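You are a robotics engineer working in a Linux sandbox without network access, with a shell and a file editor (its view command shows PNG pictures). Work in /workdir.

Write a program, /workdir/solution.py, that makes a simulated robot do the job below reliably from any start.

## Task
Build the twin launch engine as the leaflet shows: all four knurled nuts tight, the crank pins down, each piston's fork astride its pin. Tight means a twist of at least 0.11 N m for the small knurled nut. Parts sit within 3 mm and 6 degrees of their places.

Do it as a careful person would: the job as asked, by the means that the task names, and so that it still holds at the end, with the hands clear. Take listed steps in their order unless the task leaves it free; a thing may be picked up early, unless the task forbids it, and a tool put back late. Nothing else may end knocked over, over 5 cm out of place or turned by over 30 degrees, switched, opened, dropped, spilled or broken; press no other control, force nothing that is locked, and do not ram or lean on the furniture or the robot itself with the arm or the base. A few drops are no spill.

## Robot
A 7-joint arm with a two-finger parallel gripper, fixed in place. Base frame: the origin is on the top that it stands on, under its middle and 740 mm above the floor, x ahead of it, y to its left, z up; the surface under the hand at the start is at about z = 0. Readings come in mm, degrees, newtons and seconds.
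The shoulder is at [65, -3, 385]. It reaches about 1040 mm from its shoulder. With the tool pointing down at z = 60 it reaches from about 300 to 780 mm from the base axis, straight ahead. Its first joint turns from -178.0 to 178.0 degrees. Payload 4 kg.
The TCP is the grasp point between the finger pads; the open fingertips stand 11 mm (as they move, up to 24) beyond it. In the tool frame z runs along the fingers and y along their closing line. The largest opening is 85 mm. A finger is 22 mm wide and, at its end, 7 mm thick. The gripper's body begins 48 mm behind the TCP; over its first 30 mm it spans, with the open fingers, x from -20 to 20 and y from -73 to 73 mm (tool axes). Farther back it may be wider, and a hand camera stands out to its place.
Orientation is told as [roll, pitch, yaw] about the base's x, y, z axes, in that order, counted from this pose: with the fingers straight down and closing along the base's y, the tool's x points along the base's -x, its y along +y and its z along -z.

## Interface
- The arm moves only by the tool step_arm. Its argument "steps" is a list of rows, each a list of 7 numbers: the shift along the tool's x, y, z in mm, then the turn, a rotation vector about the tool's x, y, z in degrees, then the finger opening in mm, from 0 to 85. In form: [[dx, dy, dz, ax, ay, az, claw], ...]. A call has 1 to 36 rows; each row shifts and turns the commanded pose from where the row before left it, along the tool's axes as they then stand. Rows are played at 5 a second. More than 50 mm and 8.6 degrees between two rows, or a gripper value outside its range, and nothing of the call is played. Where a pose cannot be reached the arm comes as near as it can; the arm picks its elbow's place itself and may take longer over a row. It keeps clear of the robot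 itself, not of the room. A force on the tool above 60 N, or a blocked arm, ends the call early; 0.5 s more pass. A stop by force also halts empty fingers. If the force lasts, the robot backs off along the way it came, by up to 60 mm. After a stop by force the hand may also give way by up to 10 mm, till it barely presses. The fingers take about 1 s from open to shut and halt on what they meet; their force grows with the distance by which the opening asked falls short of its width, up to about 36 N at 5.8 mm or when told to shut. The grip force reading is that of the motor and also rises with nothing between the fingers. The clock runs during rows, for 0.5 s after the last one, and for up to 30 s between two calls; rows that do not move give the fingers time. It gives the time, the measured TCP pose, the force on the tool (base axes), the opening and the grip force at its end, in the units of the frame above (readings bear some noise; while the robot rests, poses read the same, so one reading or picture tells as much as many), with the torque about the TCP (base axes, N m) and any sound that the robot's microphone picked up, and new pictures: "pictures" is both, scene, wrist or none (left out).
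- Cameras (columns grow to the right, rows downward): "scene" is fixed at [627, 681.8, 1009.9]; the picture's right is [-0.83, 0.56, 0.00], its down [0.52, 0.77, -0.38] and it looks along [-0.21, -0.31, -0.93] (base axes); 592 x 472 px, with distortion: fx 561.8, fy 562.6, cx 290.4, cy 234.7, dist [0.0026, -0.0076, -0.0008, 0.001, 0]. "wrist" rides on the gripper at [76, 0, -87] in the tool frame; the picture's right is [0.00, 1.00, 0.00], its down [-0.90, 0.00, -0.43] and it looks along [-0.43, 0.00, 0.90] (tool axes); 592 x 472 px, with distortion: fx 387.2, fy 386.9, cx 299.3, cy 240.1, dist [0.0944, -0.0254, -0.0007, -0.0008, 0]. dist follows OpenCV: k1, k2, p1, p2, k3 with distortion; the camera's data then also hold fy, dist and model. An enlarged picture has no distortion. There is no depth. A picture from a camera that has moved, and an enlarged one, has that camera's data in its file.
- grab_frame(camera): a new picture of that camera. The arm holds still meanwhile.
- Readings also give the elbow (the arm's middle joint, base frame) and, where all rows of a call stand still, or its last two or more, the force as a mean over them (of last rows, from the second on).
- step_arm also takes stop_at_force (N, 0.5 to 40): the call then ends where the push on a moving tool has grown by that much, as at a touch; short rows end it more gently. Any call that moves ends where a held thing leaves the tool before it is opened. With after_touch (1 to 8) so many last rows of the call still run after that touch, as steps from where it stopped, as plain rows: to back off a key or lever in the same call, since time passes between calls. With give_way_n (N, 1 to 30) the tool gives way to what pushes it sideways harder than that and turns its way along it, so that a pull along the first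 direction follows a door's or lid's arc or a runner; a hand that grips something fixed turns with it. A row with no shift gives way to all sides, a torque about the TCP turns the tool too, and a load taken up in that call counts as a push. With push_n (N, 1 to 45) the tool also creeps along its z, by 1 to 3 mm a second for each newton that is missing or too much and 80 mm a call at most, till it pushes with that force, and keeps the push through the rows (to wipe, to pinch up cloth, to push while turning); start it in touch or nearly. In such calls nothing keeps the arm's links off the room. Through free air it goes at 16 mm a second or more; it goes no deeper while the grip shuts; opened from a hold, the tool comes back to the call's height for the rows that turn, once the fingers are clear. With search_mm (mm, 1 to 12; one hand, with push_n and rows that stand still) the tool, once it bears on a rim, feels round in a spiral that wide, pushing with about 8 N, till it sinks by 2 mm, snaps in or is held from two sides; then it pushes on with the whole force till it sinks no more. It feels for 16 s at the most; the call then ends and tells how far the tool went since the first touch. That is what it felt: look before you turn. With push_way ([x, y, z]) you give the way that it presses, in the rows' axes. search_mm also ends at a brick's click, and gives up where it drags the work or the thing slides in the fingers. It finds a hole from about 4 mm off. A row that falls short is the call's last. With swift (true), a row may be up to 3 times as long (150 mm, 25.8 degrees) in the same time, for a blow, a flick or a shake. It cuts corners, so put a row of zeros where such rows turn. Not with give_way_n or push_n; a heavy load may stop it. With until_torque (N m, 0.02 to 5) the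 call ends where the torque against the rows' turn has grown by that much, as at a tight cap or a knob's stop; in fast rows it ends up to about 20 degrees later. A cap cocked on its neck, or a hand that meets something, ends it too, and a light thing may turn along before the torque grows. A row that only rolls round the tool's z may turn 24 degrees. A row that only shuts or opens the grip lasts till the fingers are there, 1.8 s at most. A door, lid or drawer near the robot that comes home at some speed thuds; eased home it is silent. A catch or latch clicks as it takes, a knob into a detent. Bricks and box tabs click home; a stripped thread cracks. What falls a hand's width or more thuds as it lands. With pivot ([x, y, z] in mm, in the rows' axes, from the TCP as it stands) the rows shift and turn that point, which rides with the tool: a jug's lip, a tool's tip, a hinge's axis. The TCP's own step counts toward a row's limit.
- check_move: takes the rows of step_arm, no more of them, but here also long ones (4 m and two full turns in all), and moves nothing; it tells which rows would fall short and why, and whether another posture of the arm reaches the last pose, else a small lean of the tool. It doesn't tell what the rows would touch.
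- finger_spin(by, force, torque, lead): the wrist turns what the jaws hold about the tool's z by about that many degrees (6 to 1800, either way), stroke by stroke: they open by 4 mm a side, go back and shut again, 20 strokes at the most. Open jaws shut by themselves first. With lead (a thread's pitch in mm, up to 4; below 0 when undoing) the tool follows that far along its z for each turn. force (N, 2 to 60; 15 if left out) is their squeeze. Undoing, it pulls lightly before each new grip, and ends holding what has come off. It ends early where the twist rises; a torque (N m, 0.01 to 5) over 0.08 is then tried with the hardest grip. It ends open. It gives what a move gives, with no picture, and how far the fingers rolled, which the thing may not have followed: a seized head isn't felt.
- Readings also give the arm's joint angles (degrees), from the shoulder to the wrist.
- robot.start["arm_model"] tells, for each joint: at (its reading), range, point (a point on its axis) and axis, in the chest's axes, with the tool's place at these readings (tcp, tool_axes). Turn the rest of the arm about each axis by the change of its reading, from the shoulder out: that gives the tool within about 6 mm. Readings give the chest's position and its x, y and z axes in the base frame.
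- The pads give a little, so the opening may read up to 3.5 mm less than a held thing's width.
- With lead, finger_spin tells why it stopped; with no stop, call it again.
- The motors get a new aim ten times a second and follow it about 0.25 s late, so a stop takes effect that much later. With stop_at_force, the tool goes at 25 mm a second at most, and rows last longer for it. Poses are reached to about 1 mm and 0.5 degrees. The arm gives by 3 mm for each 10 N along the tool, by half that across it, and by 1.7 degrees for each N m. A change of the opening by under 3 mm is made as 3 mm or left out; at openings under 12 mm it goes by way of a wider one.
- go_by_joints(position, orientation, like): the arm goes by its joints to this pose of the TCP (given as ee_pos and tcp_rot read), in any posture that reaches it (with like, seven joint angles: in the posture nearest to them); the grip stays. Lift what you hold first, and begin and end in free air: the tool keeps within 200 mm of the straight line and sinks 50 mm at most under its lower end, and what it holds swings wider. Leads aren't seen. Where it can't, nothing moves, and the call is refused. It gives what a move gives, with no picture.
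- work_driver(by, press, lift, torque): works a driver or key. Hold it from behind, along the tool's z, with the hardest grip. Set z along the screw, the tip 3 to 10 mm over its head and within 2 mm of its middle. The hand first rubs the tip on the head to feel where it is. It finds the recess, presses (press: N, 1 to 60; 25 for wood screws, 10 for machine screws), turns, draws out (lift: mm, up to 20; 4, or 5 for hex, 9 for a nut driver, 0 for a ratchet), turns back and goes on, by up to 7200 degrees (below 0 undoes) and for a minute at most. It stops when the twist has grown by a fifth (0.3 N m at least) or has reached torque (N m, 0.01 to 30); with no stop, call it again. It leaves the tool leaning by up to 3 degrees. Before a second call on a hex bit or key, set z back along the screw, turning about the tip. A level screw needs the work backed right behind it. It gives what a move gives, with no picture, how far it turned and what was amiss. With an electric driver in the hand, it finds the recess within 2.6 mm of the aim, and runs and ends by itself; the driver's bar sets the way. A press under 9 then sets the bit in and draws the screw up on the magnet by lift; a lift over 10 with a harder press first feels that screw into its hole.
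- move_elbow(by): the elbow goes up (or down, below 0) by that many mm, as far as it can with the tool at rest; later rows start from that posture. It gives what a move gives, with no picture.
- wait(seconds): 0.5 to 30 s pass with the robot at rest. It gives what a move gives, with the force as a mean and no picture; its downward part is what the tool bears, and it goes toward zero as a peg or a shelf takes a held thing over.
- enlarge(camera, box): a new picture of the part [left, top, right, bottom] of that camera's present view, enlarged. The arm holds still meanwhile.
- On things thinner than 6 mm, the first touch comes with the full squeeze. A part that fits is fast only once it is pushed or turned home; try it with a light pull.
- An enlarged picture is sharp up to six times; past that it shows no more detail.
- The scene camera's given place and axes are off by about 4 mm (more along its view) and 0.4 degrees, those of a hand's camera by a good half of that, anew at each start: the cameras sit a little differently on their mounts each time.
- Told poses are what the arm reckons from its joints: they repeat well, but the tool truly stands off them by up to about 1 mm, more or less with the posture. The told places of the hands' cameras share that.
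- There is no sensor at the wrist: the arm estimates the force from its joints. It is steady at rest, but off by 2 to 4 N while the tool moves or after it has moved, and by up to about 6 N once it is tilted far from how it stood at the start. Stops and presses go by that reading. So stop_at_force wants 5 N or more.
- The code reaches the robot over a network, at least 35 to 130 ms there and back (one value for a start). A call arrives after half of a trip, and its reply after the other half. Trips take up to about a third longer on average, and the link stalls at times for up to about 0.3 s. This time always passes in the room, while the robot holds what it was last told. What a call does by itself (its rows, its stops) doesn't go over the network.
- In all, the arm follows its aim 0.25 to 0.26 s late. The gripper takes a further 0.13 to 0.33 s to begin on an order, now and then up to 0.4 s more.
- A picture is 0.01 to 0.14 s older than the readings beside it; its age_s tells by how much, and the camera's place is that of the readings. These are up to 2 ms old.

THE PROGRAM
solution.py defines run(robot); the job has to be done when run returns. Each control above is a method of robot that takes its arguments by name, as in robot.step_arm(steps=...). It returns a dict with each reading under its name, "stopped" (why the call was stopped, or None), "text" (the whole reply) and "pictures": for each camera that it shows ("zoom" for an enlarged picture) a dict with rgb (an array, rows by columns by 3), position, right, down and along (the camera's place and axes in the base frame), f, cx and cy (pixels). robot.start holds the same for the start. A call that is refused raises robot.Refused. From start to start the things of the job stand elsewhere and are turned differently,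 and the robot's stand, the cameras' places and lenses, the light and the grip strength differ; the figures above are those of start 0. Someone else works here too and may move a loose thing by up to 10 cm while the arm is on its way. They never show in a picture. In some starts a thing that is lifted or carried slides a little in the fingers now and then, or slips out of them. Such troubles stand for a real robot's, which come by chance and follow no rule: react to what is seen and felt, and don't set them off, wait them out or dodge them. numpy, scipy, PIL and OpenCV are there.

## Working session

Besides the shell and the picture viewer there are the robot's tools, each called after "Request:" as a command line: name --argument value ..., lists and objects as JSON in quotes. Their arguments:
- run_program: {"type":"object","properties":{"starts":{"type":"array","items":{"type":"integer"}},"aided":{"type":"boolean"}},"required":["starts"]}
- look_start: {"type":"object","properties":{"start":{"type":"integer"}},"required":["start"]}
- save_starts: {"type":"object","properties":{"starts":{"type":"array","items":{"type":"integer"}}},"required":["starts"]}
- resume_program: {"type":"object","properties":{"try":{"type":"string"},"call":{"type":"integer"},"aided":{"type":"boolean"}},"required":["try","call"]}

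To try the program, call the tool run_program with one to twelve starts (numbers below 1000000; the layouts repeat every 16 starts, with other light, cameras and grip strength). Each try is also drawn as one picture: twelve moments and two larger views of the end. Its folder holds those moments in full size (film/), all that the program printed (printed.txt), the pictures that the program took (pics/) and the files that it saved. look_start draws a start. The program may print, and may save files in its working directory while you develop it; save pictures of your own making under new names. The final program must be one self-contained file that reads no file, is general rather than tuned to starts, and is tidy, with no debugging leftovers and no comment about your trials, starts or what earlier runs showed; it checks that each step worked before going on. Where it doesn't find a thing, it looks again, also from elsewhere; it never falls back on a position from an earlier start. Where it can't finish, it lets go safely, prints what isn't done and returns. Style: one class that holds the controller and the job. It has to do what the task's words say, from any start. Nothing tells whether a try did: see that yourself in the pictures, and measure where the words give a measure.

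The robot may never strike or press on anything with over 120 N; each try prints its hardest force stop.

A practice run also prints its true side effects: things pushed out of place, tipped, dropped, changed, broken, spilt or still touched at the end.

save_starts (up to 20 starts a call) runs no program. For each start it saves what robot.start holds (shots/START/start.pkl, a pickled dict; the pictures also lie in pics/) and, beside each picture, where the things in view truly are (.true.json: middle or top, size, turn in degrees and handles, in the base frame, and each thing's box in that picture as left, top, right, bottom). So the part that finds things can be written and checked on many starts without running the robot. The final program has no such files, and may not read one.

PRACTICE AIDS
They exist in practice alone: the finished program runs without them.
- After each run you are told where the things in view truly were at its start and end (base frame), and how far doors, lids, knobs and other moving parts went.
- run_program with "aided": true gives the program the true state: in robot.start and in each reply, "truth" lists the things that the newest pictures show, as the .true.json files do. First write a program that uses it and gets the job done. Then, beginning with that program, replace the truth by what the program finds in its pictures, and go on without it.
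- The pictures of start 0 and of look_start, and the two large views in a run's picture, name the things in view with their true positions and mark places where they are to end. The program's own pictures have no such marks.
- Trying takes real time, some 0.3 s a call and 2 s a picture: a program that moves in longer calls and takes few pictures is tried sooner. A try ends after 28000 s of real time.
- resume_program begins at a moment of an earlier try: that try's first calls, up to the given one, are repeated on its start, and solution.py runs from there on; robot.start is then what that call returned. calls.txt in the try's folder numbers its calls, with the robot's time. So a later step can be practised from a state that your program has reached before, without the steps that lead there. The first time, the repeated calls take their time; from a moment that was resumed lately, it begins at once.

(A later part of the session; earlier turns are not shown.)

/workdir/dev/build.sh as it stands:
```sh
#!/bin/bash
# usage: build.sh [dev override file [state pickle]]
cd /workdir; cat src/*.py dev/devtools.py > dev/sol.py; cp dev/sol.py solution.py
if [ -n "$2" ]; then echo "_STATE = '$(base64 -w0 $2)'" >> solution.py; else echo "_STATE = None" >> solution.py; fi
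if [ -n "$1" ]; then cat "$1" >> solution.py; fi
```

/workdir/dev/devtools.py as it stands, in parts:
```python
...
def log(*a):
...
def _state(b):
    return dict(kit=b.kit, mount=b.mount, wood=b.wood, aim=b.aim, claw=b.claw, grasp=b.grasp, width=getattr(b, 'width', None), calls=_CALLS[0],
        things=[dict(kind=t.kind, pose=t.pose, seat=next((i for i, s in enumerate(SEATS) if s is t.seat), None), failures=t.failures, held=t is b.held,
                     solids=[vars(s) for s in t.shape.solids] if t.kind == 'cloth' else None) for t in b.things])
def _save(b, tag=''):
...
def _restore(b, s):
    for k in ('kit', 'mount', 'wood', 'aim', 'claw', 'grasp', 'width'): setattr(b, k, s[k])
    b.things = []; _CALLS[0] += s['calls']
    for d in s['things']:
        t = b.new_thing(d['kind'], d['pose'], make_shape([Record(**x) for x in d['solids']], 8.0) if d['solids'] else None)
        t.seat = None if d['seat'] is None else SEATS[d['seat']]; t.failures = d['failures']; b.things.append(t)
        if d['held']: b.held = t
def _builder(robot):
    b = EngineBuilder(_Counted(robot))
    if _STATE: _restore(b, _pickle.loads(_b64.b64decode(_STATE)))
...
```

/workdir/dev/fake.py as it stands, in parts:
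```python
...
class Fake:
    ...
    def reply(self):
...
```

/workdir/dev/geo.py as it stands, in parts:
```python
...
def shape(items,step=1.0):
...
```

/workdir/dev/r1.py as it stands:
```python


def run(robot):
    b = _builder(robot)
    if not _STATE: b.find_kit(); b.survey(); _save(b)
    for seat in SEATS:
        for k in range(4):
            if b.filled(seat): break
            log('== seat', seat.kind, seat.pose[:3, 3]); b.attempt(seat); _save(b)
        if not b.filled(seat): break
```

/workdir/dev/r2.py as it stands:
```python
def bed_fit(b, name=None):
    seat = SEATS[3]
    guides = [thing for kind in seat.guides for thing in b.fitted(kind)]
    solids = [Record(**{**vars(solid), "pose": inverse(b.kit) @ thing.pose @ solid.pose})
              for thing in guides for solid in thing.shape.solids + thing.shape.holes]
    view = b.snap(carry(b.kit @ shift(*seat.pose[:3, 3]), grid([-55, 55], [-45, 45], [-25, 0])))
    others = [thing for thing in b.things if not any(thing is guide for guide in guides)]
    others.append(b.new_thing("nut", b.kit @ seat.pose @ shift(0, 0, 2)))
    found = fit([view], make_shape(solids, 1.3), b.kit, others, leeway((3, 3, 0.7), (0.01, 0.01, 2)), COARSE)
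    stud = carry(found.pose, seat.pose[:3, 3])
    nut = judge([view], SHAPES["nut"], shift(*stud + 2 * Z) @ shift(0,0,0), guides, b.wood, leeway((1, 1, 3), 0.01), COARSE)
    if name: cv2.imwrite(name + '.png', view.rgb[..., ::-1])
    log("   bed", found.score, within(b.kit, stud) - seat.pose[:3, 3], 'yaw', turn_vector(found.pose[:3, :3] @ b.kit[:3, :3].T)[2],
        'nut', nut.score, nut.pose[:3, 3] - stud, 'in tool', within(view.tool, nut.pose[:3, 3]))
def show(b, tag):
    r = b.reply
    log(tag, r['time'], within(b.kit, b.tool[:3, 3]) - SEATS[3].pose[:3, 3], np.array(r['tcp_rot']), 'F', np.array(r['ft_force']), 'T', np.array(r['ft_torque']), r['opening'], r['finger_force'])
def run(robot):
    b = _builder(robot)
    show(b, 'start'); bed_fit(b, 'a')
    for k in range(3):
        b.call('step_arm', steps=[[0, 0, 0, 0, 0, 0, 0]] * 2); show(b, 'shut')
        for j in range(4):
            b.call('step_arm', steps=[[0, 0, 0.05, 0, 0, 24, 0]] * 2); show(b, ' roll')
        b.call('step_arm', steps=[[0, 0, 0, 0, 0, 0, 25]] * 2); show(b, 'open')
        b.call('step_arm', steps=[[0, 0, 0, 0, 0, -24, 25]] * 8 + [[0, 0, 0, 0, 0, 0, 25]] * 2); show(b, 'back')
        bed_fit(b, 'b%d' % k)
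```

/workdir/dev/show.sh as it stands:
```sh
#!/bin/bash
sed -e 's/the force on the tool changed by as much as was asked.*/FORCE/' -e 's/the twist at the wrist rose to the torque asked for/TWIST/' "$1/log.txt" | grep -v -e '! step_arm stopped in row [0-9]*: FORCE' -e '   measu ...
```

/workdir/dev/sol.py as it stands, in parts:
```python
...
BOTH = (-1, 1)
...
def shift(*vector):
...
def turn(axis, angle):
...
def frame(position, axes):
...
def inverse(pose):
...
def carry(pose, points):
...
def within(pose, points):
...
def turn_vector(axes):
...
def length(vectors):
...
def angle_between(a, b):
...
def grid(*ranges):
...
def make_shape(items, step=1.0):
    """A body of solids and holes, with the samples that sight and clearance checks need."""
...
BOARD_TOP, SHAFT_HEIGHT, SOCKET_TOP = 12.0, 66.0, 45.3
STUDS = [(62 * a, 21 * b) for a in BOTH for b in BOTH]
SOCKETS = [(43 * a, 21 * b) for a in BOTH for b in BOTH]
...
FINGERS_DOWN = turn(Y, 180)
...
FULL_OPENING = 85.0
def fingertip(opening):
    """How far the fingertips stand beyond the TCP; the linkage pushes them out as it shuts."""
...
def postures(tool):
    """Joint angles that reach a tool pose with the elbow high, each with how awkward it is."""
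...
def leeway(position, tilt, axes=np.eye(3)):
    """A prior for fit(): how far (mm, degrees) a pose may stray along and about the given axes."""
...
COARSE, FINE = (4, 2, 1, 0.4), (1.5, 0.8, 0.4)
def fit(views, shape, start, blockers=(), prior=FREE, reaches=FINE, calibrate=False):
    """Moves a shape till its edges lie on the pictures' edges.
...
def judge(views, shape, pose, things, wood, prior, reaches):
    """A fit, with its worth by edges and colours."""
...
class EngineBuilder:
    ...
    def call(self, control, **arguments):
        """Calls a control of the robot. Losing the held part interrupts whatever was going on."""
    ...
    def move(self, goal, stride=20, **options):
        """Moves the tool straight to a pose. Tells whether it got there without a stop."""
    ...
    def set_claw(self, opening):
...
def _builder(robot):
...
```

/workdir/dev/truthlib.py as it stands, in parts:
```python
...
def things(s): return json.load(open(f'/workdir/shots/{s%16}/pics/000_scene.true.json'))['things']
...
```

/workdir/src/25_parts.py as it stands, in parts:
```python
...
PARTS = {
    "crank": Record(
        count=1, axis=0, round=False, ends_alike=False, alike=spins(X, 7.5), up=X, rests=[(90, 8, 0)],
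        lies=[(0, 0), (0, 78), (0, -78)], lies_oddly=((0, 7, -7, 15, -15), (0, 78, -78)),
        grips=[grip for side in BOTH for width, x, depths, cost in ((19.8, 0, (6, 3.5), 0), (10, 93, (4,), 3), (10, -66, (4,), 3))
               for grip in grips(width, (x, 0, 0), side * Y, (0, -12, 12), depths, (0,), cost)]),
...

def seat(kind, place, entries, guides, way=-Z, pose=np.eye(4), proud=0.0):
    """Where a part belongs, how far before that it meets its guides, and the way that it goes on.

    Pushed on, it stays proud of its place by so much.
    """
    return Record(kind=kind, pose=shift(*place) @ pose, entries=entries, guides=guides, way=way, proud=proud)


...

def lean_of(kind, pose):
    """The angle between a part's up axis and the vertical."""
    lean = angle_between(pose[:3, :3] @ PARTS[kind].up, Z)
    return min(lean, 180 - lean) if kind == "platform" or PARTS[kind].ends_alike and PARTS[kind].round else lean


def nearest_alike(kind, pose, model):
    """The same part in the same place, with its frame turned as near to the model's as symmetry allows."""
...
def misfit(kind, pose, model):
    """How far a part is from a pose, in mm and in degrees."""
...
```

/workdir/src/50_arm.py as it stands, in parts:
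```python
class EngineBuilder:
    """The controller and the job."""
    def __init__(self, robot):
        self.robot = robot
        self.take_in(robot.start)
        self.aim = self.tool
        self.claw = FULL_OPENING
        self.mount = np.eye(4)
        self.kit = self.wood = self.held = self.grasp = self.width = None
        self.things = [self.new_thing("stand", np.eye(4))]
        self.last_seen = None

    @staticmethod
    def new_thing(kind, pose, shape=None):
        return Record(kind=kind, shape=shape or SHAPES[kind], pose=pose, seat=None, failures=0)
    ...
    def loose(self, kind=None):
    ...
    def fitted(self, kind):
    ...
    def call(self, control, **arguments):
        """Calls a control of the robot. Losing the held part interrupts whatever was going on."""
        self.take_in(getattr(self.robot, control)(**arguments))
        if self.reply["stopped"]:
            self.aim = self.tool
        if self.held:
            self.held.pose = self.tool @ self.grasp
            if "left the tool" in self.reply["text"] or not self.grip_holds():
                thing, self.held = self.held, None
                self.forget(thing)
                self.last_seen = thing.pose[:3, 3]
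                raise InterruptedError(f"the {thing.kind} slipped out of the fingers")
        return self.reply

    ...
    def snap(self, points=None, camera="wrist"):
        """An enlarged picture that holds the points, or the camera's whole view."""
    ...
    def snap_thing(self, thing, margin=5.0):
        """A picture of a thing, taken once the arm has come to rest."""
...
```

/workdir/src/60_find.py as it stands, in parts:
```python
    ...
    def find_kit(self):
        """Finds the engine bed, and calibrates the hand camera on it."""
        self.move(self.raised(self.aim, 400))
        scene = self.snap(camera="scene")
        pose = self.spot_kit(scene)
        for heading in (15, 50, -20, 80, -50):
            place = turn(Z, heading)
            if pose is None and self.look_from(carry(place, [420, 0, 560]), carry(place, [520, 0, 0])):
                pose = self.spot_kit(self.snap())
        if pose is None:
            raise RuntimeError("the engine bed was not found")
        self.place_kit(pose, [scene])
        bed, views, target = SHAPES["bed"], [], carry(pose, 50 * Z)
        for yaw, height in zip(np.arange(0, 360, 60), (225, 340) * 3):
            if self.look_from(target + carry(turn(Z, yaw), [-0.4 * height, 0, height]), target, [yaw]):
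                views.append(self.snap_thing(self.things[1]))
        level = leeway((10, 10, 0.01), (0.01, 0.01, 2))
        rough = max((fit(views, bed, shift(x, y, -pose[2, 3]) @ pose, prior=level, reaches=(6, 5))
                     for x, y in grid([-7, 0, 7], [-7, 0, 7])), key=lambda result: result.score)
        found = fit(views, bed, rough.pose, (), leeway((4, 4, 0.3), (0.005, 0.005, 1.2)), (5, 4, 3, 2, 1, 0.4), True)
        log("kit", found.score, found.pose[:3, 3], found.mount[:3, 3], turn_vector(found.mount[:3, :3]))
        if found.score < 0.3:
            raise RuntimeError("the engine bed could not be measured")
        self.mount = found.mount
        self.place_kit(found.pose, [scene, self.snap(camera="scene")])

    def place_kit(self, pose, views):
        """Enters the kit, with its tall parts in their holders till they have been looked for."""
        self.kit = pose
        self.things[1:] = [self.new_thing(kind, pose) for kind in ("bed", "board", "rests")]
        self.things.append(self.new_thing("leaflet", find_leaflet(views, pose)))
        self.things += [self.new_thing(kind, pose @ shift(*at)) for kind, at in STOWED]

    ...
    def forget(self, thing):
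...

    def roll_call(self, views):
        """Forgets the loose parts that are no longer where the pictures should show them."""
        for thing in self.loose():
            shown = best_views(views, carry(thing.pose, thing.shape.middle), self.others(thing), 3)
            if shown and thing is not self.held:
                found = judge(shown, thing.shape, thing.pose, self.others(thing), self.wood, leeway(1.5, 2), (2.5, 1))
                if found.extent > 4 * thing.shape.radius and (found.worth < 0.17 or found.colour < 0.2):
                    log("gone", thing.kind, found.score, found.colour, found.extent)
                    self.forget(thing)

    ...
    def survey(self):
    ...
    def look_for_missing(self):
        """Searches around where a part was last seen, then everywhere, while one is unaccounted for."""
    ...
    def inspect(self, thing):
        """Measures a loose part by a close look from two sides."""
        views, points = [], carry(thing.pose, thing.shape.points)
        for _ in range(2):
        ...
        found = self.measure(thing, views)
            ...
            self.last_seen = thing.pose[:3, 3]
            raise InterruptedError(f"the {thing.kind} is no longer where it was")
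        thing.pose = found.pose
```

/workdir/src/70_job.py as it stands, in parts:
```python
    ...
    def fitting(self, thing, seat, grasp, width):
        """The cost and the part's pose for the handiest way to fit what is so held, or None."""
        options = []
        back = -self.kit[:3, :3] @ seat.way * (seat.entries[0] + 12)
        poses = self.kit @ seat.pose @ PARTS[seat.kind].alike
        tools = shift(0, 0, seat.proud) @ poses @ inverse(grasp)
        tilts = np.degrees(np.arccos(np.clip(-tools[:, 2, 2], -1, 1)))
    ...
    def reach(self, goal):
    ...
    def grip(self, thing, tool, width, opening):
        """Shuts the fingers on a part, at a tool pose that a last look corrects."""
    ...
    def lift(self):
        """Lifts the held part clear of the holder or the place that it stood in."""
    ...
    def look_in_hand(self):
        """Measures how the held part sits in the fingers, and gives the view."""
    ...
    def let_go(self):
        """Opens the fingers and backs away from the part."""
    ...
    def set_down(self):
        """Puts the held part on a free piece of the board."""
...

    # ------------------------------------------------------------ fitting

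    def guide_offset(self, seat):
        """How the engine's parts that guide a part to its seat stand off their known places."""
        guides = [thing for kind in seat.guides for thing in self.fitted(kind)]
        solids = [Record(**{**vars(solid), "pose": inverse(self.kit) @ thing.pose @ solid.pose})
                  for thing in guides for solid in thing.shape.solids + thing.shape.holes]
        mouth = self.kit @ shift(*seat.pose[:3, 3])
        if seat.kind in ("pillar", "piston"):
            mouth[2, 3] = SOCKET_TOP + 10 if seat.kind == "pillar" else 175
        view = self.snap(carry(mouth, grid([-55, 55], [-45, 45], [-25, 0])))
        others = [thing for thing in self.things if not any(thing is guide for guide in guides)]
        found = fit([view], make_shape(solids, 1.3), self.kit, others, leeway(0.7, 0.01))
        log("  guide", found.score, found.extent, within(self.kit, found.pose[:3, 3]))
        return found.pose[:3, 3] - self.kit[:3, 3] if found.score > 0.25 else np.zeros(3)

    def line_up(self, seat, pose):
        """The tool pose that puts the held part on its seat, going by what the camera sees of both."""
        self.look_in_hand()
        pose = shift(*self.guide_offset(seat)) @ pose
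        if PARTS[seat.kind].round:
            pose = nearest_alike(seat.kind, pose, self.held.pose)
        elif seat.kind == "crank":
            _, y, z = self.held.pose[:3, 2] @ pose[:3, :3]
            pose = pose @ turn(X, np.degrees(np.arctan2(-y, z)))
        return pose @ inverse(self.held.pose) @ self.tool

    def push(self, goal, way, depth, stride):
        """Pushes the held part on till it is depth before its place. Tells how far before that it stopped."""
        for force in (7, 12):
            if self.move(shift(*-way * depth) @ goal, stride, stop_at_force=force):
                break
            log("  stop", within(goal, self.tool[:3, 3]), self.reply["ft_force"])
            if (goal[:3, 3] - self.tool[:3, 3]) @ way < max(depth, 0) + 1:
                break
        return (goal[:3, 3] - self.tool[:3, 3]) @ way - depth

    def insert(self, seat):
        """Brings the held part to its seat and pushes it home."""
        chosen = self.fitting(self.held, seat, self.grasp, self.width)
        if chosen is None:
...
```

```bash
cd /workdir
python3 - <<'EOF'
import re
s=open('/workdir/dev/r2.py').read()
s=s[:s.index('def run(robot)')]
s=s.replace("""'in tool', within(view.tool, nut.pose[:3, 3]))""","""'in tool', within(view.tool, nut.pose[:3, 3]))
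    return nut.pose[:3, 3] - view.tool[:3, 3] + b.tool[:3, 3]""")
s+='''def centre(b, p):
    yaw = turn_vector((b.tool @ FINGERS_DOWN)[:3, :3])[2]
    goal = shift(*p + (fingertip(17) - 1.0) * Z) @ turn(Z, yaw) @ FINGERS_DOWN
    b.aim = b.tool
    b.move(goal); b.call('wait', seconds=0.5); show(b, 'centred')
def run(robot):
    b = _builder(robot)
    b.set_claw(30); show(b, 'start'); p = bed_fit(b, 'a')
    for k in range(6):
        centre(b, p); p = bed_fit(b)
        b.call('finger_spin', by=720, lead=0.8, torque=0.13); show(b, 'spun'); b.claw = b.opening
        p = bed_fit(b, 'b%d' % k)
'''
open('/workdir/dev/r2.py','w').write(s)
EOF
sed -i 's/shift(\*stud + 2 \* Z) @ shift(0,0,0)/shift(*stud[:2], b.tool[2, 3] - fingertip(17) + 1)/' dev/r2.py
dev/build.sh dev/r2.py runs/025_start1/state_0179.pkl
```

```text
(no output)
```

Request:
resume_program --try "025_start1" --call 215

```text
start 1: the program ran to its end; ended at 583 s after 35 calls; force stops 0; side effects: none; picture: runs/027_start1/film.png
truly, at the start (base frame, mm): bright twin crank middle [560.0, 326.0, 30.0], turned 90.0 degrees; brass bearing keep middle [532.0, 8.0, 18.0], turned -175.0 degrees; brass bearing keep middle [495.0, 60.0, 18.0], turned 90.0 degrees; maroon disc wheel middle [606.0, 416.0, 48.0], turned -162.0 degrees; turned pillar middle [513.0, 122.0, 61.0], turned 90.0 degrees; turned pillar middle [463.0, 122.0, 61.0], turned 90.0 degrees; turned pillar middle [513.0, 169.0, 61.0], turned 90.0 degrees; turned pillar middle [463.0, 169.0, 61.0], turned 90.0 degrees; maroon cylinder platform middle [363.0, 63.0, 24.0], turned 90.0 degrees; lagged cylinder middle [555.0, 568.0, 38.0], turned 90.0 degrees; fork-ended piston middle [370.0, 520.0, 87.0],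 turned 90.0 degrees; brass gland head middle [450.0, 534.0, 23.0], turned 71.0 degrees; lagged cylinder middle [364.0, 658.0, 38.0], turned -149.0 degrees; fork-ended piston middle [370.0, 610.0, 87.0], turned 90.0 degrees; brass gland head middle [533.0, 707.0, 13.0], turned 56.0 degrees; small knurled nut middle [590.0, 208.0, 18.0], turned 87.0 degrees
truly, at the end (base frame, mm): bright twin crank middle [420.0, 338.0, 62.0], turned 90.0 degrees; brass bearing keep middle [420.0, 387.0, 72.0], turned -90.0 degrees; brass bearing keep middle [420.0, 263.0, 72.0], turned 90.0 degrees; maroon disc wheel middle [606.0, 416.0, 48.0], turned -162.0 degrees; turned pillar middle [513.0, 122.0, 61.0], turned 90.0 degrees; turned pillar middle [463.0, 122.0, 61.0], turned 90.0 degrees; turned pillar middle [513.0, 169.0, 61.0], turned 90.0 degrees; turned pillar middle [463.0, 169.0, 61.0], turned 90.0 degrees; maroon cylinder platform middle [363.0, 63.0, 24.0], turned 90.0 degrees; lagged cylinder middle [555.0, 568.0, 38.0], turned 90.0 degrees; fork-ended piston middle [370.0, 520.0, 87.0], turned 90.0 degrees; brass gland head middle [450.0, 534.0, 23.0], turned 71.0 degrees; lagged cylinder middle [364.0, 658.0, 38.0], turned -149.0 degrees; fork-ended piston middle [370.0, 610.0, 87.0], turned 90.0 degrees; brass gland head middle [533.0, 707.0, 13.0], turned 56.0 degrees; small knurled nut middle [580.0, 286.0, 18.0], turned 96.0 degrees
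```

```bash
cd /workdir; dev/show.sh runs/027_start1 200
```

```text
183|101 start 354.60 [3.33 -5.16 27.6] [0.10 -0.60 -150.0] F [-0.30 0.20 1.80] T [0.01 0.11 0.23] 29.90 0.10
184|102    bed 0.50 [-0.35 0.17 -0.80] yaw -0.04 nut 0.58 [0.37 0.08 5.72] in tool [-6.25 0.18 22.7]
186|102 centred 356.80 [0.03 0.94 28.4] [0.20 0.30 -150.0] F [0.20 -0.60 0.90] T [0.36 0.05 0.12] 29.50 0.20
187|103    bed 0.50 [-0.23 0.12 -1.03] yaw -0.08 nut 0.54 [0.31 0.09 5.64] in tool [0.00 0.24 23.5]
188|142    ! finger_spin fingers rolled: 720.0 | strokes: 5
188|142 spun 406.60 [-0.07 1.04 27.2] [-0.40 0.10 29.9] F [-0.90 0.20 1.10] T [0.23 -0.04 0.02] 25.60 0.00
189|143    bed 0.52 [-0.02 0.11 0.31] yaw 0.00 nut 0.62 [0.18 0.02 3.36] in tool [-0.12 0.05 23.3]
191|144 centred 408.80 [-0.17 1.14 27.2] [-0.20 -0.30 29.9] F [0.00 -0.40 1.00] T [0.19 -0.10 -0.03] 25.60 0.10
192|145    bed 0.54 [-0.21 0.33 0.24] yaw -0.01 nut 0.62 [0.28 0.06 3.24] in tool [-0.15 0.02 23.3]
193|187    ! finger_spin fingers rolled: 720.0 | strokes: 5
193|187 spun 467.90 [-0.27 0.94 24.8] [-0.10 -0.50 29.8] F [-1.60 0.00 1.10] T [0.14 -0.39 -0.02] 25.60 0.20
194|188    bed 0.55 [-0.22 0.29 0.28] yaw -0.00 nut 0.63 [0.17 0.01 1.79] in tool [0.23 0.10 23.0]
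196|188 centred 470.20 [0.13 0.84 26.0] [0.10 0.10 29.8] F [-1.30 -0.50 0.30] T [0.32 -0.21 0.16] 25.60 0.10
197|189    bed 0.54 [-0.14 0.45 0.42] yaw -0.01 nut 0.61 [0.21 0.07 1.72] in tool [0.01 0.09 24.0]
198|240    ! finger_spin fingers rolled: 720.0 | strokes: 5
198|240 spun 529.30 [-0.17 0.24 24.6] [0.70 -0.10 29.7] F [-1.50 0.40 0.70] T [0.10 -0.10 0.07] 25.60 0.10
199|241    bed 0.54 [-0.20 0.34 0.34] yaw -0.03 nut 0.60 [0.17 0.03 0.19] in tool [0.55 0.10 24.2]
201|241 centred 531.50 [-0.07 0.74 23.8] [0.00 0.20 29.7] F [-3.00 0.40 0.80] T [0.01 -0.48 0.14] 25.60 0.00
202|242    bed 0.54 [-0.09 0.45 0.39] yaw -0.00 nut 0.60 [0.08 -0.04 0.32] in tool [0.20 -0.02 23.3]
203|258    ! finger_spin fingers rolled: 17.0 | strokes: 2 | stopped: TWIST
203|258 spun 553.90 [-0.07 0.34 23.5] [0.10 -0.20 -175.7] F [-0.10 0.30 1.40] T [0.01 -0.03 0.22] 25.90 0.00
204|258    bed 0.47 [-0.18 -0.05 -0.20] yaw -0.06 nut 0.51 [0.22 -0.05 0.42] in tool [0.16 0.16 23.5]
206|259 centred 556.00 [-0.07 0.34 23.5] [0.10 -0.20 -175.7] F [0.00 0.10 1.50] T [0.04 -0.02 0.22] 25.90 0.00
207|260    bed 0.47 [-0.18 -0.04 -0.25] yaw -0.07 nut 0.50 [0.23 -0.05 0.46] in tool [0.17 0.15 23.5]
208|269    ! finger_spin fingers rolled: 2.0 | strokes: 2 | stopped: TWIST
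208|269 spun 568.30 [-0.07 0.34 23.4] [0.00 -0.30 178.0] F [-0.80 -0.60 0.20] T [0.07 -0.07 -0.04] 25.90 0.10
209|270    bed 0.45 [-0.17 0.11 -0.05] yaw 0.09 nut 0.53 [0.24 -0.02 0.51] in tool [0.13 0.15 23.3]
211|270 centred 570.50 [-0.07 0.34 23.4] [0.00 -0.30 178.0] F [-0.90 -0.60 0.10] T [0.08 -0.08 -0.04] 25.90 0.00
212|271    bed 0.47 [-0.16 0.10 0.03] yaw 0.08 nut 0.53 [0.19 -0.01 0.39] in tool [0.10 0.14 23.4]
213|279    ! finger_spin fingers rolled: 2.0 | strokes: 2 | stopped: TWIST
213|279 spun 582.70 [-0.07 0.34 23.3] [0.20 0.10 174.2] F [0.20 -0.90 1.30] T [0.28 0.06 0.20] 25.90 0.00
214|280    bed 0.47 [-0.48 0.03 -0.79] yaw 0.05 nut 0.51 [0.25 0.12 0.72] in tool [-0.03 0.13 23.2]
```

```bash
cd /workdir; python3 - <<'EOF'
s=open('src/70_job.py').read()
head=s[:s.index('    # ------------------------------------------------------------ fitting\n')]
head=head.replace('''        back = -self.kit[:3, :3] @ seat.way * (seat.entries[0] + 12)
        poses = self.kit @ seat.pose @ PARTS[seat.kind].alike
        tools = shift(0, 0, seat.proud) @ poses @ inverse(grasp)''','''        back = -self.way_to(seat) * (seat.entries[0] + 12)
        poses = shift(0, 0, seat.proud) @ seat.pose @ PARTS[seat.kind].alike
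        tools = self.bed.pose @ poses @ inverse(grasp)''')
head=head.replace('''"""The cost and the part's pose for the handiest way to fit what is so held, or None."""''','''"""The cost and the part's pose on the engine for the handiest way to fit what is so held, or None."""''')
head=head.replace('''            raise InterruptedError(f"the {thing.kind} is no longer where it was")
        goal = seen.pose''','''            self.lose(thing, "is no longer where it was")
        goal = seen.pose''')
tail='''    # ------------------------------------------------------------ fitting

    def way_to(self, seat):
        return self.bed.pose[:3, :3] @ seat.way

    def move_engine(self, pose):
        """Enters that the bed, which is loose on the board, stands at a new pose."""
        change = shift(0, 0, self.bed.pose[2, 3] - pose[2, 3]) @ pose @ inverse(self.bed.pose)
        for thing in self.things:
            if thing.seat or thing is self.bed:
                thing.pose = change @ thing.pose

    def sight_engine(self, seat):
        """The engine's pose, going by the parts around a seat as the camera now sees them."""
        engine, guides = self.bed.pose, [thing for kind in seat.guides for thing in self.fitted(kind)]
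        solids = [Record(**{**vars(solid), "pose": inverse(engine) @ thing.pose @ solid.pose})
                  for thing in guides for solid in thing.shape.solids + thing.shape.holes]
        view = self.snap(carry(engine @ shift(*seat.pose[:2, 3], seat.mouth), grid([-55, 55], [-45, 45], [-25, 0])))
        others = [thing for thing in self.things if not any(thing is guide for guide in guides)]
        found = fit([view], make_shape(solids, 1.3), engine, others, leeway((2, 2, 0.7), (0.01, 0.01, 0.7)), COARSE)
        log("  guide", found.score, found.extent, within(self.kit, carry(found.pose, seat.pose[:3, 3])) - seat.pose[:3, 3], turn_vector(found.pose[:3, :3] @ self.kit[:3, :3].T)[2])
        if found.score < 0.25:
            self.engine_lost = True
            raise InterruptedError("the engine is not where it was")
        self.move_engine(found.pose)
        return found.pose

    def line_up(self, seat, place):
        """The tool pose that puts the held part on its seat, going by what the camera sees of both."""
        self.look_in_hand()
        pose = self.sight_engine(seat) @ place
        if PARTS[seat.kind].round:
            pose = nearest_alike(seat.kind, pose, self.held.pose)
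        elif seat.kind == "crank":
            _, y, z = self.held.pose[:3, 2] @ pose[:3, :3]
            pose = pose @ turn(X, np.degrees(np.arctan2(-y, z)))
        return pose @ inverse(self.held.pose) @ self.tool

    def push(self, goal, way, depth, stride):
        """Pushes the held part on till it is depth before its place. Tells how far before its place it is."""
        for force in (7, 12):
            if self.move(shift(*-way * depth) @ goal, stride, stop_at_force=force):
                break
            log("  stop", within(goal, self.tool[:3, 3]), self.reply["ft_force"])
            if (goal[:3, 3] - self.tool[:3, 3]) @ way < max(depth, 0) + 1:
                break
        return (goal[:3, 3] - self.tool[:3, 3]) @ way

    def insert(self, seat, place):
        """Brings the held part to its seat and pushes it home."""
        way = self.way_to(seat)
        self.reach(shift(*-way * (seat.entries[0] + 12)) @ self.bed.pose @ place @ inverse(self.grasp))
        goal = self.line_up(seat, place)
        for entry in seat.entries:
            self.push(goal, way, entry + 3, 4)
            goal = self.line_up(seat, place)
            self.move(shift(*-way * (entry + 2)) @ goal)
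            self.push(goal, way, max(entry - 5, 2), 1.2)
        self.push(goal, way, 2, 2.5)
        short = self.push(goal, way, -2.5, 1)
        log("  home", seat.kind, short, within(goal, self.tool[:3, 3]), self.reply["ft_force"])
        if short > 2:
            _save(self, "stuck")
            raise RuntimeError("stuck")

    def sight_fitted(self, thing, seat):
        """A part's pose on the engine as the camera now sees it, and the tool's pose in that picture."""
        view = self.snap_thing(thing, 7)
        found = judge([view], thing.shape, thing.pose, self.others(thing), self.wood, leeway(2, 3), COARSE)
        engine = self.sight_engine(seat)
        found.place, found.in_tool = inverse(engine) @ found.pose, inverse(view.tool) @ found.pose
        thing.pose = self.bed.pose @ found.place
        log("  sits", found.score, found.colour, found.place[:3, 3] - seat.pose[:3, 3], misfit(seat.kind, found.place, seat.pose), found.in_tool[:3, 3])
        return found

    def tighten(self, nut, seat):
        """Runs a nut down its stud with the tool on the stud's axis, and tightens it."""
        hold = shift(0, 0, fingertip(17) - 1)
        tools = [shift(*nut.pose[:3, 3] + 18 * Z) @ hold @ turn(Z, yaw) @ FINGERS_DOWN for yaw in range(0, 360, 15)]
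        self.set_claw(26)
        self.reach(min(tools, key=lambda tool: abs(postures(tool)[0][1][6] - 96)))
        stroke = ([[0, 0, 0, 0, 0, 0, 12]] + [[0, 0, PITCH / 15, 0, 0, 24, 12]] * 8
                  + [[0, 0, 0, 0, 0, 0, 26]] + [[0, 0, 0, 0, 0, -24, 26]] * 8)
        for _ in range(16):
            seen = self.sight_fitted(nut, seat)
            height = seen.place[2, 3] - seat.pose[2, 3]
            upright = turn(np.cross(self.aim[:3, 2], -Z), 180 / np.pi)[:3, :3] @ self.aim[:3, :3]
            self.move(hold @ frame(carry(self.tool, seen.in_tool[:3, 3]), upright), 5, stop_at_force=10)
            if height > 1.6:
                self.move(self.aim @ shift(0, 0, 0), 5) if False else None
                self.call("step_arm", steps=stroke * 2)
                self.aim = self.aim @ shift(0, 0, 16 * PITCH / 15)
            else:
                self.call("finger_spin", by=800, lead=PITCH, torque=0.14)
                self.aim = self.tool
                if "twist" in str(self.reply["stopped"]):
                    break
            nut.pose[2, 3] = self.tool[2, 3] - hold[2, 3]
        log("  tight", self.reply["stopped"], self.joints[6])
        self.move(shift(0, 0, 18) @ self.aim)

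    # ------------------------------------------------------------ the job

    def fetch(self, seat):
        """Picks up a part for a seat."""
        thing = min(self.loose(seat.kind), key=lambda t: (t.failures, length(t.pose[:3, 3] - self.kit[:3, 3])))
        thing.failures += 1
        self.set_claw(FULL_OPENING)
        self.inspect(thing)
        plan = self.plan(thing, seat)
        log("plan", plan and (plan.cost, plan.direct, plan.width, plan.opening, angle_between(plan.tool[:3, 2], -Z)))
        if plan is None:
            raise InterruptedError(f"the {thing.kind} cannot be gripped where it lies")
        self.grip(thing, plan.tool, plan.width, plan.opening)
        self.lift()

    def install(self, seat):
        """One attempt at a step of the leaflet."""
        if not self.held:
            if not self.loose(seat.kind) or self.last_seen is not None:
                self.look_for_missing()
            if not self.loose(seat.kind):
                raise InterruptedError(f"no {seat.kind} was found")
            self.fetch(seat)
        thing = self.held
        chosen = self.fitting(thing, seat, self.grasp, self.width)
        if chosen is None:
            thing.failures = 0
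            return self.set_down()
        self.insert(seat, chosen[1])
        self.let_go()
        self.sight_fitted(thing, seat)
        if seat.kind == "nut":
            self.tighten(thing, seat)
            self.sight_fitted(thing, seat)
        thing.seat = seat
        if seat.kind != "crank":
            thing.pose = self.bed.pose @ seat.pose

    def attempt(self, seat):
        try:
            self.install(seat)
        except InterruptedError as trouble:
            log("TROUBLE", trouble)

    def filled(self, seat):
        return any(thing.seat is seat for thing in self.things)

    def build(self):
        self.find_kit()
        self.survey()
        for seat in SEATS:
            for _ in range(8):
                if not self.filled(seat):
                    self.attempt(seat)


def run(robot):
    EngineBuilder(robot).build()
'''
tail=tail.replace("                self.move(self.aim @ shift(0, 0, 0), 5) if False else None\n","")
open('src/70_job.py','w').write(head+tail)

s=open('src/25_parts.py').read()
a=s.index('def seat(kind'); b=s.index('def lean_of')
s=s[:a]+'''def seat(kind, place, entries, guides, mouth, way=-Z, pose=np.eye(4), proud=0.0):
    """Where a part belongs on the engine, and the way that it goes on.

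    Pushed on, it stays proud of its place by so much; entries tell how far before that it meets its
    guides, and mouth at what height these are best seen.
    """
    return Record(kind=kind, pose=shift(*place) @ pose, entries=entries, guides=guides, mouth=mouth, way=way,
                  proud=proud)


PITCH = 0.8
SEATS = ([seat("crank", (0, 0, SHAFT_HEIGHT), [24], ("bed",), 66)]
         + [seat("keep", (62 * a, 0, 71.85), [23], ("bed",), 72) for a in BOTH]
         + [seat("nut", (*at, 83.7), [5.5], ("bed", "keep"), 84, proud=5.5) for at in STUDS]
         + [seat("wheel", (90.8, 0, SHAFT_HEIGHT), [28], ("bed", "keep"), 66, -X, turn(Y, 90))]
         + [seat("pillar", (*at, 84.8), [8], ("bed",), 55) for at in SOCKETS]
         + [seat("platform", (0, 0, 129.3), [8], ("bed", "pillar"), 130)]
         + [seat("cylinder", (24 * a, 0, 127.3), [7], ("platform",), 135) for a in BOTH]
         + [seat("piston", (24 * a, 0, 48), [131, 43], ("platform", "cylinder"), 175) for a in BOTH]
         + [seat("head", (24 * a, 0, 172.3), [25], ("platform", "cylinder"), 175) for a in BOTH])


'''+s[b:]
open('src/25_parts.py','w').write(s)

s=open('src/50_arm.py').read()
s=s.replace('''        self.kit = self.wood = self.held = self.grasp = self.width = None''','''        self.kit = self.bed = self.wood = self.held = self.grasp = self.width = None''')
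s=s.replace('''        self.last_seen = None

''','''        self.last_seen = None
        self.engine_lost = False

''',1)
s=s.replace('''                thing, self.held = self.held, None
                self.forget(thing)
                self.last_seen = thing.pose[:3, 3]
                raise InterruptedError(f"the {thing.kind} slipped out of the fingers")''','''                self.lose(self.held, "slipped out of the fingers")''')
open('src/50_arm.py','w').write(s)

s=open('src/60_find.py').read()
s=s.replace('''        self.things.append(self.new_thing("leaflet"''','''        self.bed = self.things[1]
        self.things.append(self.new_thing("leaflet"''')
s=s.replace("self.snap_thing(self.things[1])","self.snap_thing(self.bed)")
s=s.replace('''            self.forget(thing)
            self.last_seen = thing.pose[:3, 3]
            raise InterruptedError(f"the {thing.kind} is no longer where it was")
''','''            self.lose(thing, "is no longer where it was")
''')
s=s.replace('''    def roll_call(self''','''    def lose(self, thing, how):
        """Gives up what is known of a part's place, and interrupts whatever was going on."""
        self.forget(thing)
        self.held, self.last_seen = None, thing.pose[:3, 3]
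        raise InterruptedError(f"the {thing.kind} {how}")

    def roll_call(self''')
open('src/60_find.py','w').write(s)
s=open('dev/devtools.py').read()
s=s.replace("        if d['held']: b.held = t\n","        if d['held']: b.held = t\n    b.bed = b.things[1]; b.last_seen = s.get('last_seen')\n")
s=s.replace("return dict(kit=b.kit,","return dict(last_seen=b.last_seen, kit=b.kit,")
open('dev/devtools.py','w').write(s)
EOF
dev/build.sh dev/r1.py runs/025_start1/state_0165.pkl
```

```text
(no output)
```

Request:
resume_program --try "025_start1" --call 165

```text
start 1: the program ran to its end; ended at 946 s after 310 calls; force stops 0; side effects: lt wheel on the floor; lt nut1 is still touched; picture: runs/028_start1/film.png
truly, at the start (base frame, mm): bright twin crank middle [560.0, 326.0, 30.0], turned 90.0 degrees; brass bearing keep middle [532.0, 8.0, 18.0], turned -175.0 degrees; brass bearing keep middle [495.0, 60.0, 18.0], turned 90.0 degrees; maroon disc wheel middle [606.0, 416.0, 48.0], turned -162.0 degrees; turned pillar middle [513.0, 122.0, 61.0], turned 90.0 degrees; turned pillar middle [463.0, 122.0, 61.0], turned 90.0 degrees; turned pillar middle [513.0, 169.0, 61.0], turned 90.0 degrees; turned pillar middle [463.0, 169.0, 61.0], turned 90.0 degrees; maroon cylinder platform middle [363.0, 63.0, 24.0], turned 90.0 degrees; lagged cylinder middle [555.0, 568.0, 38.0], turned 90.0 degrees; fork-ended piston middle [370.0, 520.0, 87.0], turned 90.0 degrees; brass gland head middle [450.0, 534.0, 23.0], turned 71.0 degrees; lagged cylinder middle [364.0, 658.0, 38.0], turned -149.0 degrees; fork-ended piston middle [370.0, 610.0, 87.0], turned 90.0 degrees; brass gland head middle [533.0, 707.0, 13.0], turned 56.0 degrees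; small knurled nut middle [590.0, 208.0, 18.0], turned 87.0 degrees
truly, at the end (base frame, mm): bright twin crank middle [420.0, 338.0, 62.0], turned 90.0 degrees; brass bearing keep middle [420.0, 388.0, 72.0], turned -90.0 degrees; brass bearing keep middle [420.0, 263.0, 72.0], turned 90.0 degrees; maroon disc wheel middle [949.0, 882.0, -729.0], turned 44.0 degrees; turned pillar middle [513.0, 122.0, 61.0], turned 90.0 degrees; turned pillar middle [463.0, 122.0, 61.0], turned 90.0 degrees; turned pillar middle [513.0, 169.0, 61.0], turned 90.0 degrees; turned pillar middle [463.0, 169.0, 61.0], turned 90.0 degrees; maroon cylinder platform middle [363.0, 63.0, 24.0], turned 90.0 degrees; lagged cylinder middle [555.0, 568.0, 38.0], turned 90.0 degrees; fork-ended piston middle [370.0, 520.0, 87.0], turned 90.0 degrees; brass gland head middle [450.0, 534.0, 23.0], turned 71.0 degrees; lagged cylinder middle [364.0, 658.0, 38.0], turned -149.0 degrees; fork-ended piston middle [370.0, 610.0, 87.0], turned 90.0 degrees; brass gland head middle [533.0, 708.0, 13.0], turned 56.0 degrees; small knurled nut middle [441.0, 263.0, 84.0], turned -177.0 degrees
```

```bash
cd /workdir; tail -3 runs/028_start1/printed.txt; dev/show.sh runs/028_start1 150 | head -150
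```

```text
168|85 == seat nut [-62.0 -21.0 83.7]
176|91 inspect nut 2 [-117.4 -170.1 17.26] 0.00 0.31 0.49 (1.40 0.20)
176|92 plan (0.89 True 16.90 28.90 0.00)
182|95   pre 0.01 0.13 [0.41 -1.03 0.00]
182|95 TROUBLE the nut is no longer where it was
182|95 == seat nut [-62.0 -21.0 83.7]
200|105 found nut [-38.3 -160.0 18.74] 0.84 0.79 0.62 0.93
208|111 inspect nut 2 [-38.5 -159.9 17.58] 0.00 0.56 0.83 (1.19 0.84)
208|112 plan (0.84 True 16.90 28.90 0.00)
214|116   pre 0.43 0.99 [-0.40 0.22 0.00]
216|117   closed 16.90 16.90 21.10
219|119   hand 16.90 0.57 0.96 [-0.04 0.19 0.28] [0.09 0.35 -0.00]
224|124   hand 16.90 0.52 0.92 [-0.01 0.00 0.02] [0.03 0.10 -0.00]
225|125   guide 0.49 1171.61 [-0.27 0.31 -1.07] -0.08
228|126   hand 16.90 0.53 0.91 [0.01 0.00 -0.01] [0.00 -0.13 -0.00]
229|127   guide 0.50 1080.55 [-0.30 0.21 -0.86] -0.08
233|130   home nut 0.09 [0.14 0.14 -0.09] (-0.60 -0.30 5.50)
238|133   guide 0.49 1199.69 [-0.40 -0.00 -1.07] -0.05
238|133   sits 0.54 0.89 [0.19 -0.51 6.03] (6.06 0.65) [0.58 0.09 42.1]
245|137   guide 0.51 1367.50 [0.36 0.06 0.11] 0.01
245|137   sits 0.60 0.81 [-0.06 -0.18 5.36] (5.37 0.59) [1.24 -0.08 42.4]
250|147   guide 0.51 1338.63 [0.18 0.12 -0.15] 0.03
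250|147   sits 0.62 0.80 [-0.05 -0.24 4.52] (4.53 0.61) [0.11 -0.25 22.6]
255|160   guide 0.51 1331.80 [0.36 0.08 -0.09] 0.06
255|160   sits 0.62 0.76 [-0.11 -0.23 3.61] (3.62 0.68) [-0.01 -0.16 21.8]
260|171   guide 0.49 1344.46 [0.29 0.09 0.16] 0.06
260|171   sits 0.62 0.77 [-0.02 -0.26 2.67] (2.68 0.55) [0.17 -0.27 21.4]
265|182   guide 0.50 1337.11 [0.20 0.25 -0.05] 0.06
265|182   sits 0.63 0.71 [-0.15 -0.27 1.87] (1.89 0.60) [-0.27 -0.28 20.6]
270|194   guide 0.51 1338.49 [0.28 0.28 -0.16] 0.08
270|194   sits 0.63 0.72 [-0.12 -0.34 0.93] (1.00 0.65) [-0.28 0.11 19.80]
272|211    ! finger_spin fingers rolled: 247.0 | strokes: 3 | stopped: TWIST
272|211   tight TWIST -73.50
276|213   guide 0.50 1177.61 [0.09 -0.20 -0.19] 0.10
276|213   sits 0.57 0.94 [-0.81 -0.11 1.72] (1.91 1.44) [0.94 -0.16 36.7]
276|213 == seat nut [-62.0 21.0 83.7]
287|220 inspect nut 2 [-216.2 -129.3 17.70] 0.00 0.57 0.84 (0.55 2.75)
287|224 plan (1.91 True 16.90 28.90 0.00)
293|228   pre 0.45 0.98 [-0.40 -0.34 0.00]
295|230   closed 16.90 16.90 21.90
298|231   hand 16.90 0.53 0.96 [-0.59 0.18 -0.21] [-0.05 0.69 0.00]
303|235   hand 16.90 0.63 0.86 [-0.11 0.03 0.12] [-0.13 -0.31 0.00]
304|236   guide 0.52 1352.31 [0.23 -0.66 -0.06] -0.13
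307|237   hand 16.90 0.64 0.82 [0.03 0.01 -0.03] [-0.10 0.04 0.00]
308|238   guide 0.51 1300.25 [0.12 -0.62 -0.02] -0.07
312|242   stop [-0.41 -0.30 0.34] (-1.80 0.50 3.50)
312|242   home nut -0.34 [-0.41 -0.30 0.34] (-1.80 0.50 3.50)
317|244   guide 0.53 1357.88 [0.03 -0.31 0.10] -0.12
317|244   sits 0.58 0.82 [-0.20 0.31 5.19] (5.20 0.56) [-7.97 0.56 42.3]
324|248   guide 0.39 1189.19 [0.06 -0.26 -0.45] 0.63
324|248   sits 0.60 0.71 [0.06 0.19 5.57] (5.58 0.48) [0.56 -0.04 41.3]
329|259   guide 0.39 1094.07 [0.07 -0.38 -0.35] 0.70
329|259   sits 0.62 0.78 [0.10 0.31 4.83] (4.84 0.48) [-0.19 -0.03 22.7]
334|272   guide 0.38 1109.66 [-0.07 -0.91 -1.43] 0.21
334|272   sits 0.62 0.77 [0.24 0.82 5.11] (5.18 0.59) [-0.04 0.10 21.4]
339|281   guide 0.38 1083.39 [-0.09 -0.92 -1.20] 0.27
339|281   sits 0.61 0.77 [0.29 0.85 4.05] (4.15 0.79) [-0.46 -0.13 21.1]
344|292   guide 0.38 1158.24 [0.27 -0.25 -0.02] 0.65
344|292   sits 0.61 0.72 [0.07 0.19 2.08] (2.09 0.70) [-0.31 0.09 20.7]
349|303   guide 0.37 1068.88 [0.02 -0.55 -1.27] 0.23
349|303   sits 0.62 0.74 [0.31 0.83 2.42] (2.58 0.72) [-0.33 0.46 19.59]
354|315   guide 0.38 1057.52 [-0.16 -0.77 -1.75] 0.15
354|315   sits 0.62 0.70 [0.54 1.01 2.29] (2.56 1.05) [0.37 0.58 18.64]
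359|330   guide 0.39 1045.77 [0.21 -0.21 -0.24] 0.72
359|330   sits 0.62 0.73 [0.25 0.40 0.99] (1.09 0.97) [-0.44 -0.28 17.55]
361|345    ! finger_spin fingers rolled: 2.0 | strokes: 2 | stopped: TWIST
361|345   tight TWIST 66.80
365|346   guide 0.45 1307.78 [0.41 0.29 0.01] 0.12
365|346   sits 0.64 0.46 [0.21 -0.14 0.81] (0.85 1.01) [-0.36 0.61 35.6]
365|346 == seat nut [62.0 -21.0 83.7]
374|352 inspect nut 2 [-323.3 -17.20 18.11] 0.00 0.61 0.94 (0.45 0.82)
374|353 plan (2.24 True 16.90 28.90 0.00)
380|356   pre 0.57 0.96 [0.20 0.02 0.00]
382|357   closed 16.90 16.90 22.90
385|359   hand 16.90 0.57 0.97 [-0.20 0.20 -0.04] [0.11 0.35 -0.00]
390|363   hand 16.90 0.55 0.98 [-0.04 0.00 0.03] [0.06 0.04 -0.00]
391|364   guide 0.48 1655.31 [-0.50 0.54 -0.85] -0.07
394|365   hand 16.90 0.56 0.98 [-0.01 0.00 0.01] [0.02 -0.12 -0.00]
395|366   guide 0.49 1455.36 [-0.42 0.37 -0.90] -0.10
399|370   home nut -0.07 [0.16 0.27 0.07] (-2.80 -0.90 5.90)
404|373   guide 0.47 1598.89 [-0.45 0.36 -1.22] -0.04
404|373   sits 0.53 1.00 [0.49 -0.61 6.35] (6.40 0.51) [0.71 0.13 41.2]
411|377   guide 0.53 1602.17 [0.11 0.30 -0.04] -0.14
411|377   sits 0.62 0.97 [0.23 -0.22 5.29] (5.30 0.57) [0.78 -0.76 43.1]
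416|389   guide 0.51 1491.01 [0.06 0.57 -0.09] -0.17
416|389   sits 0.64 0.93 [0.21 -0.31 4.39] (4.41 0.62) [0.19 0.39 23.0]
421|400   guide 0.47 1027.73 [-0.09 0.49 0.09] -0.18
421|400   sits 0.63 0.93 [0.16 -0.45 3.24] (3.27 0.67) [0.07 -0.20 22.3]
426|412   guide 0.47 873.44 [-0.36 0.21 -0.85] -0.11
426|412   sits 0.62 0.90 [0.61 -0.55 3.06] (3.16 0.66) [-0.09 -0.19 21.6]
431|425   guide 0.57 326.07 [-0.91 -0.46 -2.08] 0.12
431|425   sits 0.65 0.90 [1.22 -0.92 3.12] (3.47 0.77) [-0.07 -0.40 21.7]
436|440   guide 0.35 107.46 [-4.84 -2.65 1.11] 0.82
436|440   sits 0.34 0.83 [10.43 1.50 -2.39] (10.80 6.13) [2.76 1.72 22.3]
438|504    ! finger_spin heard: thud, thud | fingers rolled: 350.0 | strokes: 4 | stopped: the grip shut on nothing
441|507   guide 0.18 125.75 [-5.48 -6.79 3.84] 1.73
441|507 TROUBLE the engine is not where it was
441|507 == seat nut [62.0 -21.0 83.7]
450|516 inspect nut 2 [-384.4 -145.6 6.22] 0.00 0.55 0.92 (0.99 1.61)
450|516 plan (1.03 True 16.90 28.90 0.00)
456|522   pre 0.63 0.65 [0.14 0.06 -0.00]
458|523   closed 16.90 16.90 21.60
461|525   hand 16.90 0.68 0.60 [0.05 0.19 -0.17] [0.08 0.44 -0.00]
466|530   hand 16.90 0.55 0.97 [0.17 0.01 -0.25] [0.03 0.18 -0.00]
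467|531   guide 0.18 65.67 [0.57 -2.70 3.47] 0.53
467|531 TROUBLE the engine is not where it was
467|531 == seat nut [62.0 -21.0 83.7]
470|533   hand 16.90 0.55 0.96 [-0.00 0.00 -0.00] [-0.02 -0.06 0.00]
471|533   guide 0.16 56.37 [-2.85 -2.35 3.48] 0.49
471|533 TROUBLE the engine is not where it was
471|533 == seat nut [62.0 -21.0 83.7]
474|535   hand 16.90 0.56 0.96 [0.00 0.01 -0.00] [-0.01 0.12 0.00]
475|536   guide 0.16 62.30 [-1.29 -3.11 3.47] 0.17
475|536 TROUBLE the engine is not where it was
```

```bash
cd /workdir; ls runs/028_start1/pics | wc -l; ls runs/028_start1/pics | sed -n 100,112p; cat dev/ov.py; cat > dev/r2.py <<'EOF'


def run(robot):
    b = _builder(robot)
    def show(tag):
        b.call('wait', seconds=1.0); d = inverse(t0) @ b.tool; log(tag, d[:3, 3], turn_vector(d[:3, :3]))
    b.move(shift(0, 0, 30) @ b.aim); b.call('wait', seconds=1.0)
    for row in ([0.04, 0, 0, 0, 0, 0], [0.06, 0, 0, 0, 0, 0], [0.14, 0, 0, 0, 0, 0], [0, 0.26, 0, 0, 0, 0], [0, 0, 0, 0.04, 0, 0], [0, 0, 0, 0, 0.06, 0], [0, 0, 0, 0, 0, 0.14], [0, 0, 0.004, 0, 0, 0.004]):
        t0 = b.tool
        b.call('step_arm', steps=[row + [85]] * 36); show(np.array(row) * 36)
EOF
dev/build.sh dev/r2.py
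```

```text
208
348_zoom.png
356_zoom.json
356_zoom.png
357_zoom.json
357_zoom.png
363_zoom.json
363_zoom.png
364_zoom.json
364_zoom.png
369_zoom.json
369_zoom.png
370_zoom.json
370_zoom.png
import sys, json, glob, pickle; sys.path.insert(0,'/workdir/dev')
from mont import mont
from sol import *
np.set_printoptions(precision=2, suppress=True, linewidth=200)
def thing(kind,pose): return Record(kind=kind,shape=SHAPES[kind],pose=pose)
def draw(v, things, up=1, blockers=(), col=(255,0,255)):
    im=cv2.resize(v.rgb,None,fx=up,fy=up,interpolation=cv2.INTER_CUBIC)
    for t in things:
        p,w,s=outline(t.shape,within(t.pose,v.pose[:3,3])); p=carry(t.pose,p[0][s[0]])
        p=p[within(v.pose,p)[:,2]>5]
        if len(blockers): p=p[~blocked(v,p,[b for b in blockers if b is not t])]
        q=project(v,p); q=q[inside(v,q,0)]
        q=np.round((q+.5)*up-.5).astype(int); im[q[:,1],q[:,0]]=col
    return im
def crop(v,im,point,half,up=1):
    c=(project(v,np.asarray(point,float))+.5)*up; return cv2.getRectSubPix(im,(2*half,2*half),tuple(map(float,c)))
def loadpic(run,n):
    f=glob.glob(f'{run}/pics/{n:03d}_zoom.png')[0]; d=json.load(open(f[:-4]+'.json')); d['rgb']=cv2.imread(f)[...,::-1].copy(); return d
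```

Request:
run_program --starts '[1]'

```text
start 1: the program ran to its end; ended at 77 s after 18 calls; force stops 0; side effects: none; picture: runs/029_start1/film.png
truly, at the start (base frame, mm): bright twin crank middle [560.0, 326.0, 30.0], turned 90.0 degrees; brass bearing keep middle [532.0, 8.0, 18.0], turned -175.0 degrees; brass bearing keep middle [495.0, 60.0, 18.0], turned 90.0 degrees; maroon disc wheel middle [606.0, 416.0, 48.0], turned -162.0 degrees; turned pillar middle [513.0, 122.0, 61.0], turned 90.0 degrees; turned pillar middle [463.0, 122.0, 61.0], turned 90.0 degrees; turned pillar middle [513.0, 169.0, 61.0], turned 90.0 degrees; turned pillar middle [463.0, 169.0, 61.0], turned 90.0 degrees; maroon cylinder platform middle [363.0, 63.0, 24.0], turned 90.0 degrees; lagged cylinder middle [555.0, 568.0, 38.0], turned 90.0 degrees; fork-ended piston middle [370.0, 520.0, 87.0], turned 90.0 degrees; brass gland head middle [450.0, 534.0, 23.0], turned 71.0 degrees; lagged cylinder middle [364.0, 658.0, 38.0], turned -149.0 degrees; fork-ended piston middle [370.0, 610.0, 87.0], turned 90.0 degrees; brass gland head middle [533.0, 707.0, 13.0], turned 56.0 degrees; small knurled nut middle [590.0, 208.0, 18.0], turned 87.0 degrees
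truly, at the end (base frame, mm): bright twin crank middle [560.0, 326.0, 30.0], turned 90.0 degrees; brass bearing keep middle [532.0, 8.0, 18.0], turned -175.0 degrees; brass bearing keep middle [495.0, 60.0, 18.0], turned 90.0 degrees; maroon disc wheel middle [606.0, 416.0, 48.0], turned -162.0 degrees; turned pillar middle [513.0, 122.0, 61.0], turned 90.0 degrees; turned pillar middle [463.0, 122.0, 61.0], turned 90.0 degrees; turned pillar middle [513.0, 169.0, 61.0], turned 90.0 degrees; turned pillar middle [463.0, 169.0, 61.0], turned 90.0 degrees; maroon cylinder platform middle [363.0, 63.0, 24.0], turned 90.0 degrees; lagged cylinder middle [555.0, 568.0, 38.0], turned 90.0 degrees; fork-ended piston middle [370.0, 520.0, 87.0], turned 90.0 degrees; brass gland head middle [450.0, 534.0, 23.0], turned 71.0 degrees; lagged cylinder middle [364.0, 658.0, 38.0], turned -149.0 degrees; fork-ended piston middle [370.0, 610.0, 87.0], turned 90.0 degrees; brass gland head middle [533.0, 707.0, 13.0], turned 56.0 degrees; small knurled nut middle [590.0, 208.0, 18.0], turned 87.0 degrees
```

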